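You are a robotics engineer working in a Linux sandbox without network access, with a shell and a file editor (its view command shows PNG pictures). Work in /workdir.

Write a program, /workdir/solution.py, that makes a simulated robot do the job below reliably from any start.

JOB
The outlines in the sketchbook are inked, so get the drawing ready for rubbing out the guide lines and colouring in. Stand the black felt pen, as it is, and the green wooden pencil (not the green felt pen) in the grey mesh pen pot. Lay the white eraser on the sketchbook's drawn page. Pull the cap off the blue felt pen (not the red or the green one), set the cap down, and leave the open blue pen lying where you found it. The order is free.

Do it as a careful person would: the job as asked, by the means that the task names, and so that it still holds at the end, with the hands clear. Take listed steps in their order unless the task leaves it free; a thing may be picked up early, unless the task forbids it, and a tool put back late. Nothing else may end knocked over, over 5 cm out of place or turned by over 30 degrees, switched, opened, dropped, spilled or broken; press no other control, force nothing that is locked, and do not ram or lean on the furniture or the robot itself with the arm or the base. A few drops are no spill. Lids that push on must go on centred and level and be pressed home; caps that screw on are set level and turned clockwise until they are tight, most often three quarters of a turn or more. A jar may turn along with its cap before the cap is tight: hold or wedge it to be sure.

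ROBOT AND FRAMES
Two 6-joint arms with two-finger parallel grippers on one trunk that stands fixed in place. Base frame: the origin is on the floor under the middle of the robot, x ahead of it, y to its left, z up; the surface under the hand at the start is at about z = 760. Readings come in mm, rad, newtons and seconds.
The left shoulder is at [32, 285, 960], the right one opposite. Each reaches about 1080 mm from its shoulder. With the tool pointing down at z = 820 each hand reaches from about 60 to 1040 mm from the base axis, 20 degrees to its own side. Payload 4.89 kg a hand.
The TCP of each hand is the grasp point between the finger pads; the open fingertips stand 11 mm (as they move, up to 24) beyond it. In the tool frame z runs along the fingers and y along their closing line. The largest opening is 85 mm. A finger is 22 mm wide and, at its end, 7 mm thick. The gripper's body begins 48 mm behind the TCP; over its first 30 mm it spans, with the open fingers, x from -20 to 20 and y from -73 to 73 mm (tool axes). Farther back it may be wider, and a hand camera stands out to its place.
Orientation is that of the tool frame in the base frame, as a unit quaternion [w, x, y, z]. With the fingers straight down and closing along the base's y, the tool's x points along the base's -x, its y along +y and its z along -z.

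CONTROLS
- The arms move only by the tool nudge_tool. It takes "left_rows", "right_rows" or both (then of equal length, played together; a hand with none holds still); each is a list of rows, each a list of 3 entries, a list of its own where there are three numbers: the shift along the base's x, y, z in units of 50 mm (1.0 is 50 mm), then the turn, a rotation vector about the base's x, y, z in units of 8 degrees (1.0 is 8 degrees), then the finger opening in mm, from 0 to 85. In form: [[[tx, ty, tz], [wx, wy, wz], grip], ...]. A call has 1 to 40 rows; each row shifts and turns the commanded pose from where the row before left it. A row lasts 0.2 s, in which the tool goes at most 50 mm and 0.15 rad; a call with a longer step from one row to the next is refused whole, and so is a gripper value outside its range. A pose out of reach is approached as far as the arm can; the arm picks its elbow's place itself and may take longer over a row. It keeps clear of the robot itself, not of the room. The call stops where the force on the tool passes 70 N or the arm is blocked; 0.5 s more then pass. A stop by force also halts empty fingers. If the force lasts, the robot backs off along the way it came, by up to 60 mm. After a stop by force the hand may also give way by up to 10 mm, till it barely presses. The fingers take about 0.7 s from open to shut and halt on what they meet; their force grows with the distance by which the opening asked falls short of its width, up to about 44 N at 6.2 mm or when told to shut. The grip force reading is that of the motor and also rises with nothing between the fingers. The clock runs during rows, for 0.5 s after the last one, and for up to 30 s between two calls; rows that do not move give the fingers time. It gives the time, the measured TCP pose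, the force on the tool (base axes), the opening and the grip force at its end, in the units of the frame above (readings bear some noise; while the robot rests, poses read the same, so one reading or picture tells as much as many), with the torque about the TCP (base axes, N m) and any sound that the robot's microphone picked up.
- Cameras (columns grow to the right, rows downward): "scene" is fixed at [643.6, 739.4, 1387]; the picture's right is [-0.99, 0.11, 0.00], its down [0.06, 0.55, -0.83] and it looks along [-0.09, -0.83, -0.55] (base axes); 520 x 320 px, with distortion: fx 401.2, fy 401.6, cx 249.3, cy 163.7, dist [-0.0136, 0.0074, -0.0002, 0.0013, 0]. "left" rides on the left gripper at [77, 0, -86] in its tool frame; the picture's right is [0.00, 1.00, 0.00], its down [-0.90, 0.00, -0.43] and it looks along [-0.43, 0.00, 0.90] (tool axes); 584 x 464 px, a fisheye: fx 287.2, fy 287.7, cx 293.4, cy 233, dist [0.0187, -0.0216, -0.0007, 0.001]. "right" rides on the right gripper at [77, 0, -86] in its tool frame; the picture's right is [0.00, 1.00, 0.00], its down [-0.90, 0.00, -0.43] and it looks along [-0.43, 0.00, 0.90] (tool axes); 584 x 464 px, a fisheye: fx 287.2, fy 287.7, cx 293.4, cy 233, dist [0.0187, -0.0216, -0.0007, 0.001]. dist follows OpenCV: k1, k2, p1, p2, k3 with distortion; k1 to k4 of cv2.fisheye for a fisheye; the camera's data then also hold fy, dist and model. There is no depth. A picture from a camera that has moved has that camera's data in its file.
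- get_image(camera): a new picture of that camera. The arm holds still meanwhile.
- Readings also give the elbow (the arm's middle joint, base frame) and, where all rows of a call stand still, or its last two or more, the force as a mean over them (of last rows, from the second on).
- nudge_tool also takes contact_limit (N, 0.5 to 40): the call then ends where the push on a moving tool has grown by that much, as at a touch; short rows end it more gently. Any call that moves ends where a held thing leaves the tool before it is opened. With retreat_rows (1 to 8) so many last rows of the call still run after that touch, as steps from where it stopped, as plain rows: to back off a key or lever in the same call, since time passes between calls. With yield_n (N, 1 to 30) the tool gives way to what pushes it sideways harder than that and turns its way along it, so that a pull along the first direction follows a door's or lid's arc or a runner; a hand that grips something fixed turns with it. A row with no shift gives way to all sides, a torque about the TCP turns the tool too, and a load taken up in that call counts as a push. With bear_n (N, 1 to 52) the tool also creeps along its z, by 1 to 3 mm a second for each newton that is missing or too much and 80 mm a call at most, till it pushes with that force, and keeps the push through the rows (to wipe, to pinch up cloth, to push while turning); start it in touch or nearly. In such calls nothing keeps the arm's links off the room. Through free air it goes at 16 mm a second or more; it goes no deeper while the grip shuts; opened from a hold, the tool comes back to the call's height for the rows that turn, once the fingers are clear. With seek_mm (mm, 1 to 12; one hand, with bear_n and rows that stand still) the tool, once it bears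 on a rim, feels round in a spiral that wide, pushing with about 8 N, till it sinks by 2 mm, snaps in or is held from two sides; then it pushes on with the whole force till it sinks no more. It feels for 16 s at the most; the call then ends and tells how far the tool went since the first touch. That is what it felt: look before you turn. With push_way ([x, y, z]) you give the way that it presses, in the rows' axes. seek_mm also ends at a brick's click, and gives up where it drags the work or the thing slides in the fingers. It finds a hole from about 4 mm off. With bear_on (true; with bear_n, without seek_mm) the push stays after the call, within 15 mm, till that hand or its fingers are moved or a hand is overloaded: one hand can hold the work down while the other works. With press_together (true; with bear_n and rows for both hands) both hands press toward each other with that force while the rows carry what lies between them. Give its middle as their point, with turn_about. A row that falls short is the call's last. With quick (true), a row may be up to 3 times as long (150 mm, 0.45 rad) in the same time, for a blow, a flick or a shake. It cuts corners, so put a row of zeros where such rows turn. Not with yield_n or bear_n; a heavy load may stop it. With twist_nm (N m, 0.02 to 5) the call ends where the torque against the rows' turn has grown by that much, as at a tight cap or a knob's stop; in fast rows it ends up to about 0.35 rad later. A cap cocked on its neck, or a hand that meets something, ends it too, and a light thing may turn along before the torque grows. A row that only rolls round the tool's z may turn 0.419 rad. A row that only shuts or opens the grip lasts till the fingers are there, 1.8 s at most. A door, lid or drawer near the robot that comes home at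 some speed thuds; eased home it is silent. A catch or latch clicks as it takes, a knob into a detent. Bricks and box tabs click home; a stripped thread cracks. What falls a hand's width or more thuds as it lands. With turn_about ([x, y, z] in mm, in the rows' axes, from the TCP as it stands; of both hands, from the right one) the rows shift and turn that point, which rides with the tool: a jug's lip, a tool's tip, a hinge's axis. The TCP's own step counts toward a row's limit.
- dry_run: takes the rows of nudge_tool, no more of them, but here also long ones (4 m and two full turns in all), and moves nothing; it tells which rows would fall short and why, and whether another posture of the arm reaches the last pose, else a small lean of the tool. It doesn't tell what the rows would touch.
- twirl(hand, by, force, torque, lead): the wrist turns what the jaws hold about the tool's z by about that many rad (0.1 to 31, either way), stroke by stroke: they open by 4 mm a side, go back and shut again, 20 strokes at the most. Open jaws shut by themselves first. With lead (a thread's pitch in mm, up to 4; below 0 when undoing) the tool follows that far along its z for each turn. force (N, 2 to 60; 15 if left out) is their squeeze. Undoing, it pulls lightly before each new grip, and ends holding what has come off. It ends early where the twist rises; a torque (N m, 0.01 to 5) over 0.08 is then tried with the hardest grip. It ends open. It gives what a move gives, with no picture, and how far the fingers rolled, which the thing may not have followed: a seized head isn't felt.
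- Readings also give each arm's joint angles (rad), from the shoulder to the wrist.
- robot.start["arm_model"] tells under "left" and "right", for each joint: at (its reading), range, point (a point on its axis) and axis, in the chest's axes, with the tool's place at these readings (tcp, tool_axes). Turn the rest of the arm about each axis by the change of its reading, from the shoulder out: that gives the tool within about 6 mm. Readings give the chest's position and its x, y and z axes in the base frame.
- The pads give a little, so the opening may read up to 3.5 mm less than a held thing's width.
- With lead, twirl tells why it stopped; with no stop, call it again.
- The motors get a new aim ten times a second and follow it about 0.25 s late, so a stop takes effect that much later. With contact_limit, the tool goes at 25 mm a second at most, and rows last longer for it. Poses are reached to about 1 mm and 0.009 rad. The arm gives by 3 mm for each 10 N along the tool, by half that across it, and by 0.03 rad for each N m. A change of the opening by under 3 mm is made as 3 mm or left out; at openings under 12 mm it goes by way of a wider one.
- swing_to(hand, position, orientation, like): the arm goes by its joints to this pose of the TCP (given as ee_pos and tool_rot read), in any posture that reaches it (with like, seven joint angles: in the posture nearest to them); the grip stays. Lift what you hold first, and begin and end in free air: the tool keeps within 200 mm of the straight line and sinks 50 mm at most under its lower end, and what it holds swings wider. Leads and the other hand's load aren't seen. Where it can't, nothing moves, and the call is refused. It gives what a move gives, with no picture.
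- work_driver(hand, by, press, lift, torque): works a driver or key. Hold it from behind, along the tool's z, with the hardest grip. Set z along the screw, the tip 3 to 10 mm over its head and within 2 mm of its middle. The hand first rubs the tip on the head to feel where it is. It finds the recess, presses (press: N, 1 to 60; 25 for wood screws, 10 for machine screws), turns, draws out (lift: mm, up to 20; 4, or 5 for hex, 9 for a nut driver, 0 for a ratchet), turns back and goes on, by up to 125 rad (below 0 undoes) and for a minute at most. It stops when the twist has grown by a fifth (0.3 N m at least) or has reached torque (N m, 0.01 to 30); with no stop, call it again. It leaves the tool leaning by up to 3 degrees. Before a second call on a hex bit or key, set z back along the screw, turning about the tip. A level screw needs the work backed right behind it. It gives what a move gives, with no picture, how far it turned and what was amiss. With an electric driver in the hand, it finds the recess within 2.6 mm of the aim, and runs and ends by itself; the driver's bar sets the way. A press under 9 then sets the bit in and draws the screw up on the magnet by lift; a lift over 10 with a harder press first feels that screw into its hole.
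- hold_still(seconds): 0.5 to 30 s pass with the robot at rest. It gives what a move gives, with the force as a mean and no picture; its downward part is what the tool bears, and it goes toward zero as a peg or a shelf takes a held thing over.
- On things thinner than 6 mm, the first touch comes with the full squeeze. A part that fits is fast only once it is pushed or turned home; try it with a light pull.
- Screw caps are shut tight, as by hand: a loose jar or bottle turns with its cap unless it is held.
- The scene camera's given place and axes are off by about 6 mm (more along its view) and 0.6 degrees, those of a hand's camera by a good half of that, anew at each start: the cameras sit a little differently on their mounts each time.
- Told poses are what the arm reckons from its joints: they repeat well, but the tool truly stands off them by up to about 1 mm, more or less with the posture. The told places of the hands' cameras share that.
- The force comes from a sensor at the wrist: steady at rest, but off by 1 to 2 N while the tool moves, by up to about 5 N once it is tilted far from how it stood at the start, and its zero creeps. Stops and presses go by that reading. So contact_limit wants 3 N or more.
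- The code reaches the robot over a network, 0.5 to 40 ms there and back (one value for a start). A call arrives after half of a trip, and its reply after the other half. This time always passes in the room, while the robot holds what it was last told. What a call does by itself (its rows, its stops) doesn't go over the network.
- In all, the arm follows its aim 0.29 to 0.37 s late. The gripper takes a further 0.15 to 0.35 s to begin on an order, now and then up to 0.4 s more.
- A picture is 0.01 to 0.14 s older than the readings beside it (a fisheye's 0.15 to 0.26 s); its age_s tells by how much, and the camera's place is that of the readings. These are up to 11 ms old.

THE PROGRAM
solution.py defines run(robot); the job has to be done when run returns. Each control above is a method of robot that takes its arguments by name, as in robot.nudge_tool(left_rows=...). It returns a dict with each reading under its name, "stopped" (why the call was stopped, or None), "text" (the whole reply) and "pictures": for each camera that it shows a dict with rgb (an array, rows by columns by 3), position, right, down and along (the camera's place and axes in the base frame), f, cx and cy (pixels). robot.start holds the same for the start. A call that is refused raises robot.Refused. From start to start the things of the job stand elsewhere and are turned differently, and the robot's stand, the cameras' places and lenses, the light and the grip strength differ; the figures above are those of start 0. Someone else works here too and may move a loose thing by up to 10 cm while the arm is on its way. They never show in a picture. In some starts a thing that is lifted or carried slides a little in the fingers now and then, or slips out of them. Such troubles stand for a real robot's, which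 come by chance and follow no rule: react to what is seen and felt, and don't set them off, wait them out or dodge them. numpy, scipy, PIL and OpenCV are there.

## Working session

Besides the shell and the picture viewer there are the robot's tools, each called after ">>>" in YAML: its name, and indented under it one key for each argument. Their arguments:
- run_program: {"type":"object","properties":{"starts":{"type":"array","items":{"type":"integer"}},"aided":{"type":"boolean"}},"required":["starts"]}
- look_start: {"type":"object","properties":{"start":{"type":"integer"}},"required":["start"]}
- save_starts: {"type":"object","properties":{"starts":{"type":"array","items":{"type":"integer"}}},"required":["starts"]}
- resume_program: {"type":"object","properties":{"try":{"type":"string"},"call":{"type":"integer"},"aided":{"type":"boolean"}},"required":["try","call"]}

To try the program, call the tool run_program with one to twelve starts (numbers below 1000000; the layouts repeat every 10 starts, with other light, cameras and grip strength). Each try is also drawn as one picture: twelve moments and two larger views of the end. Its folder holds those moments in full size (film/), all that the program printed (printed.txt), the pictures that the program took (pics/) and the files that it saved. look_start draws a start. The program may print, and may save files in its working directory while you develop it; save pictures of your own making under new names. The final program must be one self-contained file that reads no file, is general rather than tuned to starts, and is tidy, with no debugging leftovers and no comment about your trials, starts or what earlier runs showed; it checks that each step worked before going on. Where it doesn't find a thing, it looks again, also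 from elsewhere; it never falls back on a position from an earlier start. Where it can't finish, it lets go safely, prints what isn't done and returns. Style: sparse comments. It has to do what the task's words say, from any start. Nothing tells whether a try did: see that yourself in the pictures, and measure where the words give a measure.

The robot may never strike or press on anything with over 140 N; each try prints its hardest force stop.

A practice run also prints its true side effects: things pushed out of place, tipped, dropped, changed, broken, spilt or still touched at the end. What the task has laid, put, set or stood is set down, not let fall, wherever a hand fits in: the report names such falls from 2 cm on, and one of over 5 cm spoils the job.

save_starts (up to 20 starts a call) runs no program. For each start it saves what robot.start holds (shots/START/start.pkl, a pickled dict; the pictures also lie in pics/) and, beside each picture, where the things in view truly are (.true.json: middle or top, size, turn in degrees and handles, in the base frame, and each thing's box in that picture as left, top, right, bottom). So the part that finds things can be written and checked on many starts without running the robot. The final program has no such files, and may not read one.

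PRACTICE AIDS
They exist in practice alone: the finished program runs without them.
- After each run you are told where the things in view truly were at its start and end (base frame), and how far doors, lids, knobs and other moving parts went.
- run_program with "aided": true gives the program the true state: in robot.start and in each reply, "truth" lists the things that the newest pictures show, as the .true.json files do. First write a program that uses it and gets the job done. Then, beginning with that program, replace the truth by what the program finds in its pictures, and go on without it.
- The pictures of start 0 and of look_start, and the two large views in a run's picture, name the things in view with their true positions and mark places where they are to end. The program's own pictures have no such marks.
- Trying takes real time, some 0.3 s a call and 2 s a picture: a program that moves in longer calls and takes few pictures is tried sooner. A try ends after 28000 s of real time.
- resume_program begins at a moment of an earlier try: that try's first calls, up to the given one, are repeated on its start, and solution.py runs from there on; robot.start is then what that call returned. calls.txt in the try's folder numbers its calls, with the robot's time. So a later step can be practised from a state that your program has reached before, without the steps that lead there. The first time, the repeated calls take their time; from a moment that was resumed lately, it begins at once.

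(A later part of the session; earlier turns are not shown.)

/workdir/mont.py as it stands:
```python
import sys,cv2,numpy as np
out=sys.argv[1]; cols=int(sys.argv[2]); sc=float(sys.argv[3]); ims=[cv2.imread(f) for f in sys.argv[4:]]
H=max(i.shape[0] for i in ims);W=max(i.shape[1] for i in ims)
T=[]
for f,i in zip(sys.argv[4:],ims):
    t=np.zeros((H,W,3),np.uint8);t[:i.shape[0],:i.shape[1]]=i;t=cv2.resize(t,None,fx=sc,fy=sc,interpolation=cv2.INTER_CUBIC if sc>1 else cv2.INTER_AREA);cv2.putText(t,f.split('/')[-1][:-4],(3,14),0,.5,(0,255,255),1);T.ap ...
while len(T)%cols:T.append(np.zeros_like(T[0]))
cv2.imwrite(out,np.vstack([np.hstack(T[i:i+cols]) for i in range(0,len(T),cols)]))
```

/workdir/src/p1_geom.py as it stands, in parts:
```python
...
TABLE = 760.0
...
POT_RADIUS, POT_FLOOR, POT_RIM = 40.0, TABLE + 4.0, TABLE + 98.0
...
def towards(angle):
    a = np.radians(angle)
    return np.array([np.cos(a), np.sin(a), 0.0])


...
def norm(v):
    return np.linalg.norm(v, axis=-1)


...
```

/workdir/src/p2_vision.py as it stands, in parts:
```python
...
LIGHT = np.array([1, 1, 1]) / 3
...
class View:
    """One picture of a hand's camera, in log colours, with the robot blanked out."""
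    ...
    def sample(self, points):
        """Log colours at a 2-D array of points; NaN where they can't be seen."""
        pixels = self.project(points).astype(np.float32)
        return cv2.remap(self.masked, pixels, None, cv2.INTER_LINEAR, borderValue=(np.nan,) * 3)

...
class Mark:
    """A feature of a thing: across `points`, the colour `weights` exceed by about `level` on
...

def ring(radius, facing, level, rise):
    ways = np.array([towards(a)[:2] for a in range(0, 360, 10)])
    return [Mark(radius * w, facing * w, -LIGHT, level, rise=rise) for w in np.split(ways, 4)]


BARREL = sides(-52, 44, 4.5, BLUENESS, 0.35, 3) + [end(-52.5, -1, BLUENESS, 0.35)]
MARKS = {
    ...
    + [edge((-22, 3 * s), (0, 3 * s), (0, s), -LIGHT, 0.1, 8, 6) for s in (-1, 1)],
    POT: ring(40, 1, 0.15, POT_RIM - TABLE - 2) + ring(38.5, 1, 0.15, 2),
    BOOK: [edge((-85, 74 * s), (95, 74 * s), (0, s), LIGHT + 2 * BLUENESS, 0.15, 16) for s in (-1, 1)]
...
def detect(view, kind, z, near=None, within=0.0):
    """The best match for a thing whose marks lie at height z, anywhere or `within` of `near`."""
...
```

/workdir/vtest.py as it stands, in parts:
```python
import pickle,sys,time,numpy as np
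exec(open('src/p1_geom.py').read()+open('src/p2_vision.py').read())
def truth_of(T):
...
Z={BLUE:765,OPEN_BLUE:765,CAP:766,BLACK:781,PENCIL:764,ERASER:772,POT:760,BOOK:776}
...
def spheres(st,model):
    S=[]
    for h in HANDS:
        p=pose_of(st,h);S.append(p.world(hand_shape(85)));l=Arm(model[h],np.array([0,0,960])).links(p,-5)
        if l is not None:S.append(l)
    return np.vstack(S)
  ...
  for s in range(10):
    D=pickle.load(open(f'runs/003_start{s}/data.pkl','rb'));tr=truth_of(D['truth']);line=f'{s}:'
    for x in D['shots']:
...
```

View /workdir/tmp/m.png

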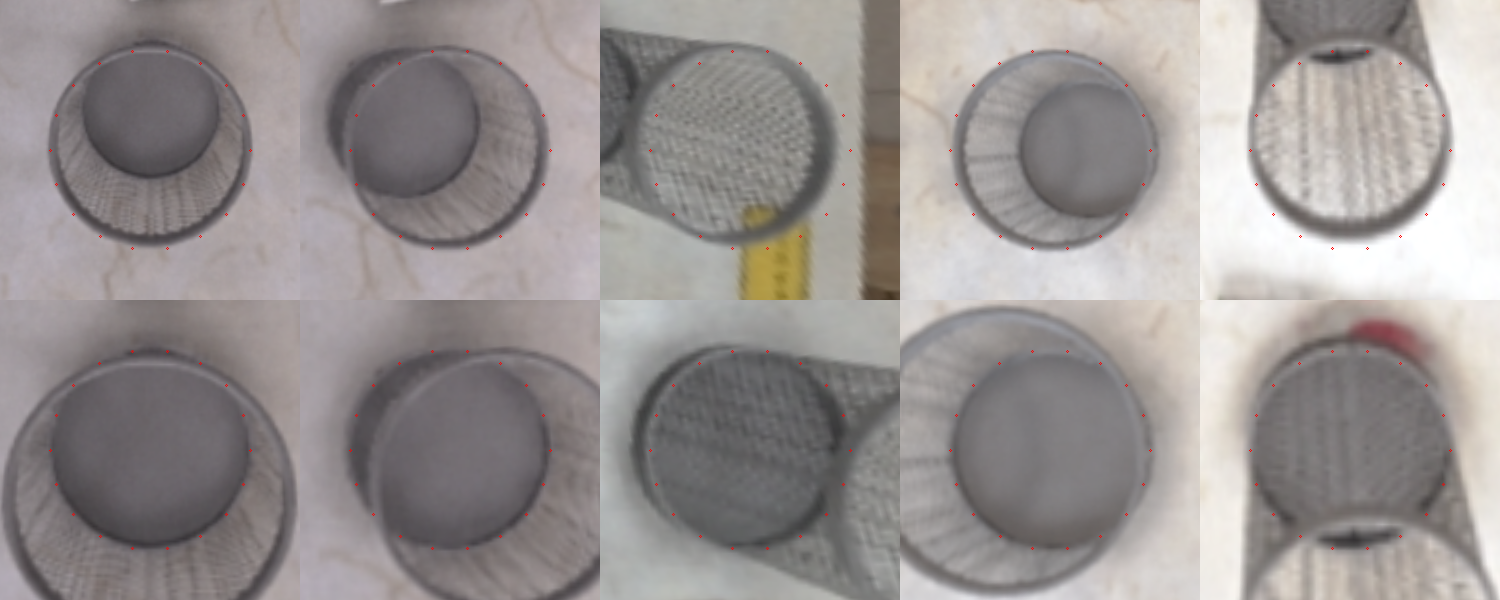

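```bash
cd /workdir; python3 - <<'E'
s=open('src/p2_vision.py').read()
a=s.index('def ring(');b=s.index('BARREL =')
s=s[:a]+'''def ring(radius, level, rise, apart=0.0):
    ways = np.array([towards(a)[:2] for a in range(0, 360, 8)])
    return Mark(radius * ways, ways, -LIGHT, level, apart, rise)


'''+s[b:]
s=s.replace("POT: ring(40, 1, 0.15, POT_RIM - TABLE - 2) + ring(38.5, 1, 0.15, 2),","POT: [ring(40, 0.1, POT_RIM - TABLE - 3), ring(40, 0.1, 2), ring(40, 0.2, 2, 40)],")
open('src/p2_vision.py','w').write(s)
E
export OMP_NUM_THREADS=1; (for k in ERASER BLACK BLUE; do python3 vtest.py $k; done > tmp/o1 2>&1 &  for k in POT PENCIL BOOK; do python3 vtest.py $k; done > tmp/o2 2>&1; wait); cat tmp/o1 tmp/o2
```

```text
0: L1 0.88(4,2,1) R1 MISS0.52 L2 0.99(3,-1,1) L3 x0.62 R2 0.91(-2,2,0) E1 0.98(3,-1,0) P1 0.99(4,-1,1) P2 0.98(1,-0,0)
1: L1 0.97(1,1,0) R1 x0.33 L2 0.98(1,-6,1) L3 x0.67 R2 0.78(-0,3,3) E1 0.99(0,-1,0) P1 0.96(2,2,0) P2 0.82(-1,2,0)
2: L1 0.92(-1,-3,0) R1 0.68(-2,-2,2) L2 0.97(-4,-8,-0) L3 0.95(1,-6,-0) R2 0.84(-2,-4,1) E1 1.00(-1,-3,0) P1 0.99(-5,-1,0) P2 0.99(-5,3,-0)
3: L1 0.73(-4,4,2) R1 0.85(4,0,0) L2 0.92(-6,-0,1) L3 0.99(-3,3,2) R2 0.86(4,2,1) E1 1.00(-5,2,1) P1 x0.75 P2 x0.66
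4: L1 0.82(-0,3,1) R1 0.69(-5,-9,-0) L2 0.99(-2,-5,-1) L3 x0.71 R2 0.95(-3,-1,0) E1 0.98(-1,1,0) P1 0.93(-4,1,0) P2 0.98(0,1,0)
5: L1 0.71(4,1,1) R1 MISS0.61 L2 0.98(3,-4,-1) L3 x0.57 R2 MISS0.67 E1 0.97(3,-2,-0) P1 0.88(6,2,0) P2 x0.64
6: L1 0.98(3,1,-1) R1 0.81(1,-8,0) L2 0.97(1,-1,-0) L3 x0.70 R2 0.90(0,-5,1) E1 1.00(1,-1,0) P1 0.90(3,2,-2) P2 0.79(1,2,-2)
7: L1 0.74(-3,10,0) R1 0.90(-1,3,-1) L2 0.92(-4,3,0) L3 0.98(2,2,-1) R2 0.97(-1,2,-1) E1 0.99(-1,2,-0) P1 x0.34 P2 x0.62
8: L1 0.86(-3,6,4) R1 MISS0.74 L2 0.97(-4,-1,1) L3 x0.62 R2 0.88(2,0,-0) E1 0.92(-3,-2,1) P1 0.65(-1,10,6) P2 x0.73
9: L1 MISS0.61 R1 0.96(2,1,-0) L2 0.83(-0,6,2) L3 0.94(4,6,2) R2 0.97(2,-1,1) E1 0.99(-1,4,0) P1 x0.35 P2 x0.63
29.207000732421875
0: L1 MISS0.85 R1 x0.67 L2 x0.86 L3 0.84(2,-2,-0) R2 0.85(2,2,0) E1 x0.67 P1 MISS0.71 P2 x0.65
1: L1 MISS0.81 R1 x0.77 L2 x0.85 L3 0.91(1,-4,-1) R2 0.86(4,-0,0) E1 MISS0.83 P1 MISS0.86 P2 x0.79
2: L1 MISS0.78 R1 x0.65 L2 x0.70 L3 MISS0.85 R2 0.92(-2,-7,0) E1 x0.60 P1 x0.66 P2 x0.73
3: L1 MISS0.87 R1 x0.73 L2 x0.79 L3 MISS0.86 R2 0.92(4,-0,0) E1 0.77(-5,1,0) P1 MISS0.81 P2 x0.82
4: L1 MISS0.82 R1 0.84(-4,-4,0) L2 MISS0.80 L3 MISS0.88 R2 0.95(0,-1,0) E1 MISS0.70 P1 x0.76 P2 x0.68
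5: L1 MISS0.80 R1 0.84(-6,-2,-2) L2 MISS0.69 L3 MISS0.88 R2 0.95(-7,-2,0) E1 x0.57 P1 MISS0.82 P2 x0.79
6: L1 MISS0.80 R1 0.85(-2,-6,-0) L2 x0.79 L3 0.82(3,-5,0) R2 0.91(-2,-4,0) E1 x0.63 P1 MISS0.88 P2 x0.81
7: L1 MISS0.72 R1 x0.73 L2 MISS0.74 L3 MISS0.73 R2 0.90(0,0,0) E1 0.92(-5,-2,0) P1 MISS0.79 P2 x0.76
8: L1 MISS0.83 R1 x0.65 L2 x0.74 L3 MISS0.88 R2 0.93(-2,-0,0) E1 x0.76 P1 MISS0.88 P2 x0.83
9: L1 MISS0.82 R1 x0.71 L2 x0.70 L3 MISS0.86 R2 0.90(4,-2,0) E1 MISS0.89 P1 MISS0.89 P2 x0.86
15.576416015625
0: L1 0.72(3,1,-1) R1 0.90(0,6,0) L2 0.92(2,-1,-1) L3 MISS0.53 R2 0.94(0,3,0) E1 0.91(2,-3,-1) P1 0.92(3,-2,-1) P2 0.83(-4,-3,-2)
1: L1 0.76(-0,-1,-1) R1 0.84(2,4,-1) L2 0.95(0,-5,-1) L3 MISS0.56 R2 0.92(1,3,0) E1 MISS0.83 P1 0.51(0,2,0) P2 x0.12
2: L1 0.73(0,-8,-1) R1 0.87(-3,4,-0) L2 0.90(-2,-8,0) L3 0.76(-0,-6,-2) R2 0.92(-3,-1,-0) E1 0.95(-0,-4,0) P1 0.94(-3,-4,-1) P2 0.87(-5,2,-1)
3: L1 0.81(-5,-0,-0) R1 0.84(4,6,0) L2 0.93(-6,-1,0) L3 0.49(-4,-6,179) R2 0.92(3,5,0) E1 0.91(-6,4,-2) P1 x0.23 P2 x0.17
4: L1 0.95(0,0,-1) R1 0.89(-2,0,0) L2 0.95(-1,-3,0) L3 x0.25 R2 0.94(-1,2,0) E1 0.95(0,0,-1) P1 0.97(-3,0,-1) P2 0.96(0,-1,-1)
5: L1 0.86(4,-2,-1) R1 0.82(-4,8,-0) L2 0.92(3,-4,-0) L3 x0.22 R2 0.92(-6,6,-0) E1 0.96(3,-4,-1) P1 x0.15 P2 x0.16
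6: L1 0.74(3,-1,-1) R1 0.88(0,-0,0) L2 0.92(1,-0,-0) L3 x0.39 R2 0.95(-0,0,-1) E1 0.96(1,-2,0) P1 0.72(4,-4,5) P2 x0.16
7: L1 0.73(-2,4,0) R1 0.91(-1,10,0) L2 0.89(-3,0,0) L3 0.90(2,1,-1) R2 0.92(-1,6,0) E1 0.96(1,3,-1) P1 0.76(-0,-12,179) P2 x0.18
8: L1 0.75(-6,4,-1) R1 0.91(1,5,-0) L2 0.96(-6,0,-1) L3 0.77(2,-1,-2) R2 0.93(0,4,-1) E1 0.97(-5,-0,-1) P1 x0.04 P2 x0.20
9: L1 0.75(-1,7,0) R1 0.92(0,6,0) L2 0.94(-0,4,-1) L3 0.89(4,4,0) R2 0.94(0,2,0) E1 0.94(-1,8,0) P1 x0.08 P2 x0.13
11.949153184890747
0: L1 MISS0.81 R1 x0.74 L2 0.75(2,1,0) L3 x0.56 R2 MISS0.73 E1 MISS0.76 P1 MISS0.86 P2 0.83(-1,-2,0)
1: L1 MISS0.81 R1 x0.66 L2 MISS0.78 L3 x0.65 R2 MISS0.71 E1 MISS0.78 P1 0.87(2,0,0) P2 0.92(-1,-1,0)
2: L1 0.77(0,-8,0) R1 0.75(-1,12,0) L2 0.74(-3,-7,0) L3 x0.59 R2 MISS0.79 E1 0.82(-2,-2,0) P1 0.87(-5,-2,0) P2 0.91(-4,1,0)
3: L1 MISS0.72 R1 x0.83 L2 MISS0.76 L3 0.85(1,-1,0) R2 MISS0.77 E1 x0.82 P1 MISS0.75 P2 0.82(2,4,0)
4: L1 0.84(0,0,0) R1 0.82(-4,-9,0) L2 MISS0.86 L3 x0.62 R2 MISS0.77 E1 0.85(-2,1,0) P1 0.84(-4,1,0) P2 0.90(1,0,0)
5: L1 MISS0.73 R1 x0.81 L2 MISS0.65 L3 x0.61 R2 MISS0.87 E1 MISS0.81 P1 0.76(4,-0,0) P2 0.87(-1,-4,0)
6: L1 MISS0.85 R1 x0.84 L2 MISS0.62 L3 x0.68 R2 x0.85 E1 MISS0.61 P1 0.80(2,0,0) P2 0.91(-0,-1,0)
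7: L1 0.74(-0,3,0) R1 x0.80 L2 MISS0.72 L3 x0.46 R2 x0.87 E1 x0.67 P1 0.84(-2,1,0) P2 0.92(-0,1,0)
8: L1 MISS0.79 R1 x0.83 L2 MISS0.81 L3 x0.57 R2 x0.79 E1 x0.84 P1 0.82(-4,0,0) P2 0.91(-2,4,0)
9: L1 MISS0.86 R1 x0.74 L2 MISS-1.00 L3 x0.87 R2 x0.77 E1 x0.86 P1 MISS0.79 P2 0.88(5,0,0)
34.79977297782898
0: L1 x0.30 R1 0.95(2,0,0) L2 0.59(0,5,0) L3 x0.45 R2 0.84(2,0,0) E1 x0.01 P1 x0.20 P2 x0.11
1: L1 x0.27 R1 0.93(2,-2,0) L2 0.46(-2,-2,-1) L3 x0.44 R2 0.77(2,0,0) E1 x0.07 P1 x0.29 P2 x0.28
2: L1 x0.28 R1 0.95(-4,-4,0) L2 MISS0.67 L3 0.61(-4,-10,0) R2 0.85(-4,-7,0) E1 x0.10 P1 x0.09 P2 x0.09
3: L1 x0.31 R1 0.95(3,-1,0) L2 0.72(-6,-5,1) L3 0.61(-6,2,0) R2 0.83(2,0,0) E1 x0.16 P1 x0.43 P2 x0.30
4: L1 x0.33 R1 0.96(0,-5,0) L2 0.74(-2,-3,-0) L3 0.59(2,2,-1) R2 0.91(1,-4,0) E1 x0.19 P1 x0.15 P2 x0.13
5: L1 x0.37 R1 0.95(-6,1,-0) L2 0.76(4,-6,-0) L3 0.69(2,-4,0) R2 0.90(-8,3,0) E1 x0.09 P1 x0.34 P2 x0.27
6: L1 x0.36 R1 0.93(-0,-2,0) L2 0.67(2,2,0) L3 x0.79 R2 0.84(0,2,0) E1 x0.03 P1 x0.34 P2 x0.29
7: L1 x0.27 R1 0.96(-2,1,0) L2 0.65(-2,5,0) L3 0.77(2,3,0) R2 0.92(-2,0,0) E1 0.69(-0,6,1) P1 x0.28 P2 x0.32
8: L1 x0.30 R1 0.94(0,2,-0) L2 0.58(-4,9,1) L3 0.63(0,6,0) R2 0.86(0,5,0) E1 x-0.00 P1 x0.30 P2 x0.32
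9: L1 x0.29 R1 0.95(-0,-2,0) L2 0.66(-0,8,0) L3 0.58(4,9,0) R2 0.83(0,-2,-0) E1 0.67(-2,8,0) P1 x0.31 P2 x0.31
10.866209983825684
0: L1 0.89(-4,5,-0) R1 x0.36 L2 x0.28 L3 0.96(0,-1,-0) R2 0.73(2,5,0) E1 x0.42 P1 x0.32 P2 x0.45
1: L1 0.81(-4,0,-2) R1 x0.26 L2 x0.29 L3 0.95(-0,-6,-1) R2 0.73(3,3,-0) E1 x0.26 P1 MISS0.27 P2 x0.23
2: L1 0.47(-2,-6,3) R1 x0.37 L2 x0.27 L3 0.90(-1,-7,-0) R2 0.67(-3,-3,-0) E1 None P1 x0.29 P2 0.58(-11,7,0)
3: L1 0.65(-11,5,0) R1 x0.22 L2 x0.37 L3 0.85(-4,2,-0) R2 0.60(3,4,-0) E1 0.59(-6,3,-1) P1 0.72(-5,6,-0) P2 x0.48
4: L1 MISS0.50 R1 x0.39 L2 0.65(-5,-2,0) L3 0.93(4,-3,-0) R2 0.45(-0,3,-1) E1 MISS0.51 P1 x0.50 P2 x0.59
5: L1 MISS0.51 R1 x0.33 L2 0.68(3,-3,-0) L3 0.84(5,-5,-0) R2 0.57(-9,0,0) E1 None P1 0.76(2,4,-3) P2 x0.39
6: L1 0.80(-0,2,-1) R1 x0.43 L2 x0.36 L3 0.95(2,-3,-2) R2 0.71(-4,-2,-1) E1 x0.59 P1 MISS0.31 P2 x0.21
7: L1 x0.39 R1 x0.24 L2 MISS0.61 L3 0.80(-1,1,-0) R2 0.58(0,5,-2) E1 0.81(-9,-1,0) P1 MISS0.40 P2 x0.32
8: L1 MISS0.82 R1 x0.27 L2 x0.26 L3 0.91(-3,-2,-1) R2 0.70(0,2,-0) E1 None P1 MISS0.26 P2 x0.24
9: L1 0.79(-9,11,-2) R1 x0.21 L2 x0.30 L3 0.89(3,5,0) R2 0.70(2,2,-1) E1 0.69(-3,7,-0) P1 MISS0.29 P2 x0.26
11.681514263153076
```

```bash
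cd /workdir; cat > fp.py <<'E'
from vtest import *
import glob
kind=globals()[sys.argv[1]];thr=float(sys.argv[2]);out=[]
for s in range(10):
    D=pickle.load(open(f'runs/003_start{s}/data.pkl','rb'));tr=truth_of(D['truth'])
    for x in D['shots']:
        v=View(x['pic'],spheres(x['state'],D['model']));t=detect(v,kind,Z[kind])
        if t is None or t.score<thr or norm(t.at[:2]-tr[kind][0][:2])<15: continue
        u,w=np.meshgrid(np.arange(-100,100.),np.arange(-50,50.));P=t.at+u[...,None]*towards(t.angle)+w[...,None]*towards(t.angle+90)
        im=np.nan_to_num(np.exp(v.sample(P))).clip(0,255).astype(np.uint8).copy();cv2.putText(im,f"{s}{x['name']} {t.score:.2f}",(2,12),0,.4,(255,255,0));cv2.circle(im,(100,50),2,(255,0,0));out.append((t.score,im))
out=[o[1] for o in sorted(out,key=lambda o:-o[0])[:14]]
while len(out)<14: out.append(np.zeros((100,200,3),np.uint8))
cv2.imwrite(f'tmp/fp_{sys.argv[1]}.png',np.vstack([np.hstack(out[:7]),np.hstack(out[7:])])[...,::-1])
E
export OMP_NUM_THREADS=1; (python3 fp.py BLACK .5; python3 fp.py BLUE .4; python3 fp.py PENCIL .4) & (python3 fp.py POT .5; python3 fp.py ERASER .5); wait; python3 mont.py tmp/m.png 1 1 tmp/fp_{BLACK,POT,ERASER,BLUE,PENCIL}.png
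```

```text
(no output)
```

View /workdir/tmp/m.png

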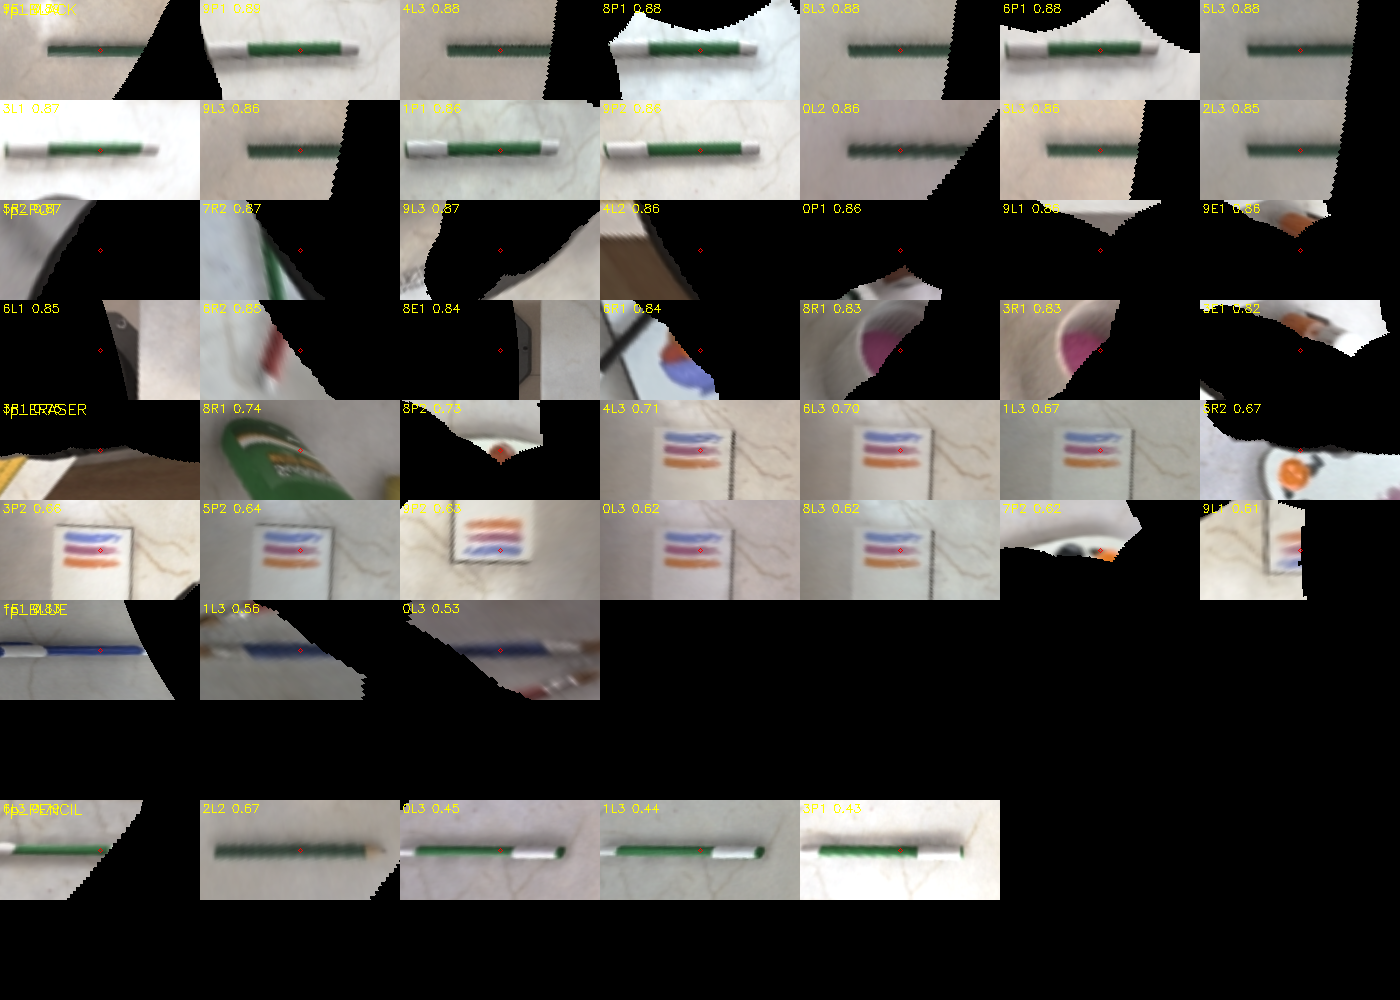

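```bash
cd /workdir; ls; cat src/p1_geom.py
```

```text
base.py
fp.py
mont.py
pics
runs
shots
solution.py
src
start0
tmp
tools_show.py
vtest.py
"""Tidy the drawing desk: uncap the blue pen, stand the black pen and the pencil in the pot,
and lay the eraser on the sketchbook's page. Lengths are in mm, angles in degrees."""
from dataclasses import dataclass, replace
from functools import cached_property, lru_cache
from itertools import product

import cv2
import numpy as np
from scipy.spatial.distance import cdist
from scipy.spatial.transform import Rotation

HANDS = ("left", "right")
UP = np.array([0.0, 0.0, 1.0])
TABLE = 760.0
PAGE = TABLE + 16.0
PAGE_HALF = np.array([105.0, 74.0])
POT_RADIUS, POT_FLOOR, POT_RIM = 40.0, TABLE + 4.0, TABLE + 98.0
DESK = (380, 1260, -700, 740)  # x and y range of all that is looked at

BLUE, OPEN_BLUE, CAP = "blue pen", "open blue pen", "cap"
BLACK, PENCIL, ERASER, POT, BOOK = "black pen", "pencil", "eraser", "pot", "sketchbook"
# Rear end, front end, width and height of the things that get handled.
SIZE = {BLUE: (-71.5, 89.5, 9.0, 9.6), OPEN_BLUE: (-71.5, 71.5, 9.0, 9.0),
        CAP: (-22.5, 22.5, 13.0, 11.0), BLACK: (-71.5, 71.5, 9.0, 9.0),
        PENCIL: (-85.0, 85.0, 7.0, 7.0), ERASER: (-31.0, 31.0, 22.0, 12.0)}


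class Trouble(Exception):
    """A step went wrong and has to be looked at again."""


# ---------------------------------------------------------------- geometry

def other(hand):
    return HANDS[hand == "left"]


def wrap(angle):
    return (angle + 180.0) % 360.0 - 180.0


def towards(angle):
    a = np.radians(angle)
    return np.array([np.cos(a), np.sin(a), 0.0])


def bearing(v):
    return np.degrees(np.arctan2(v[1], v[0]))


def norm(v):
    return np.linalg.norm(v, axis=-1)


def beads(a, b, radius, spacing=8.0):
    """Spheres (x, y, z, radius) along a line."""
    line = np.linspace(a, b, int(norm(np.subtract(b, a)) / spacing) + 2)
    return np.column_stack([line, np.full(len(line), radius)])


def gap(a, b):
    """The least distance between two sets of spheres."""
    if not len(a) or not len(b):
        return np.inf
    return (cdist(a[:, :3], b[:, :3]) - a[:, 3:] - b[:, 3]).min()


@dataclass(eq=False)
class Pose:
    """A tool pose with a level closing line. The camera trails the heading, and a positive
    lean swings the fingers towards it."""
    at: np.ndarray
    heading: float
    lean: float = 0.0

    @cached_property
    def axes(self):
        ahead, c, s = towards(self.heading), np.cos(np.radians(self.lean)), np.sin(np.radians(self.lean))
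        return np.array([-c * ahead - s * UP, towards(self.heading + 90), s * ahead - c * UP]).T

    def moved(self, shift):
        return replace(self, at=self.at + shift)

    def backed(self, distance):
        return self.moved(-distance * self.axes[:, 2])

    def world(self, points):
        out = np.array(points, float)
        out[..., :3] = out[..., :3] @ self.axes.T + self.at
        return out

    def local(self, points):
        out = np.array(points, float)
        out[..., :3] = (out[..., :3] - self.at) @ self.axes
        return out


@dataclass(eq=False)
class Thing:
    """Something lying level; `at` is its middle and `angle` points to its front end."""
    kind: str
    at: np.ndarray
    angle: float = 0.0
    score: float = 1.0

    def point(self, along, across=0.0):
        return self.at + along * towards(self.angle) + across * towards(self.angle + 90)

    def offset(self, point):
        shift = np.asarray(point)[..., :2] - self.at[:2]
        return shift @ np.array([towards(self.angle)[:2], towards(self.angle + 90)[:2]]).T

    @property
    def ends(self):
        return np.array([self.point(s) for s in SIZE[self.kind][:2]])

    @cached_property
    def spheres(self):
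        rear, front, width, height = SIZE[self.kind]
        r, side = height / 2, (width - height) / 2
        return np.vstack([beads(self.point(rear + r, y), self.point(front - r, y), r)
                          for y in ((-side, side) if side > 0.5 else (0.0,))])


def fingertip(opening):
    """How far the fingertips stand beyond the TCP; they swing out on a parallelogram."""
    return np.sqrt(57.5 ** 2 - (opening / 2 - 5.5) ** 2) - 34.0


FINGER_SPHERES = 12


@lru_cache(None)
def hand_shape(opening):
    """The gripper as spheres in the tool frame, the finger pads first."""
    half, tip = opening / 2, fingertip(opening)
    pads, links = [], []
    for s, x in product((-1, 1), repeat=2):
        pads += [(7 * x, s * (half + 4), tip - 4, 4), (6 * x, s * (half + 5), tip - 15, 6),
                 (5 * x, s * (half + 6), tip - 28, 7)]
        links += [(9 * x, s * (half / 2 + 12), tip - 66, 12)]
    for s in (-1, 1):
        knuckle = np.array([0, s * (half + 25), tip - 50])
        crank = np.array([0, s * (55 + opening / 12), -63 - opening * 0.28])
        links += [(0, s * (half + 11), tip - 44, 14), (*knuckle, 11), (*(knuckle + crank) / 2, 11),
                  (*crank, 11), (0, s * 40, -78, 14), (0, s * 15, -70, 24),
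                  (-42, s * 12, -88, 18), (-42, s * 12, -112, 18)]
    body = [(0, 0, z, 41) for z in range(-110, -280, -32)]
    return np.array(pads + links + body + [(83, 0, -98, 24), (52, 0, -118, 12)], float)


class Arm:
    """Closed-form kinematics of one arm in its elbow-up posture."""

    def __init__(self, model, chest):
        point, axis = np.array(model["point"]) + chest, np.array(model["axis"])
        pitch_axis = axis[1] * np.sign(np.cross(point[5] - point[0], axis[1])[2])
        flat = point - np.outer((point - point[0]) @ pitch_axis, pitch_axis)
        self.base = point[0]
        self.side = (point[5] - point[0]) @ pitch_axis
        self.upper, self.fore = norm(flat[3] - flat[1]), norm(flat[4] - flat[3])
        self.wrist = abs((point[6] - point[5]) @ axis[5])
        self.tool = abs((np.array(model["tcp"]) + chest - point[5]) @ axis[6])
        self.roll_limit = np.degrees(model["range"][6][1]) - 8

    def azimuth(self, pose):
        to_wrist = pose.backed(self.tool).at - self.base
        return bearing(to_wrist) - np.degrees(np.arcsin(self.side / max(norm(to_wrist[:2]), 200)))

    def unwrapped(self, pose):
        """The heading, counted so that blending two of them never winds up the wrist."""
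        azimuth = self.azimuth(pose)
        return azimuth + wrap(pose.heading - azimuth)

    def links(self, pose, slack=10.0):
        """The forearm and wrist as spheres, or None where the pose is out of reach."""
        (x, y, z), azimuth = pose.axes.T, self.azimuth(pose)
        ahead, left = towards(azimuth), towards(azimuth + 90)
        link = np.cross(z, left)
        if norm(link) < 0.4:
            return None
        link /= norm(link)
        if abs(np.degrees(np.arctan2(-y @ link, -x @ link))) > self.roll_limit:
            return None
        centre = pose.at - self.tool * z
        bend = centre - self.wrist * link
        end = bend - self.side * left
        out, up = (end - self.base) @ ahead, end[2] - self.base[2]
        span = np.hypot(out, up)
        if not 260 < span < self.upper + self.fore - slack:
            return None
        rise = np.arctan2(up, out) + np.arccos(
            min(1.0, (self.upper ** 2 + span ** 2 - self.fore ** 2) / (2 * self.upper * span)))
        elbow = self.base + self.upper * (np.cos(rise) * ahead + np.sin(rise) * UP)
        if link @ (end - elbow) < -0.2 * self.fore:
            return None
        stub = np.sign(self.side) * 25 * left
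        return np.vstack([beads(elbow, end, 48, 50), beads(end - stub, bend, 46, 40),
                          beads(bend - 25 * link, centre, 44, 40)])
```

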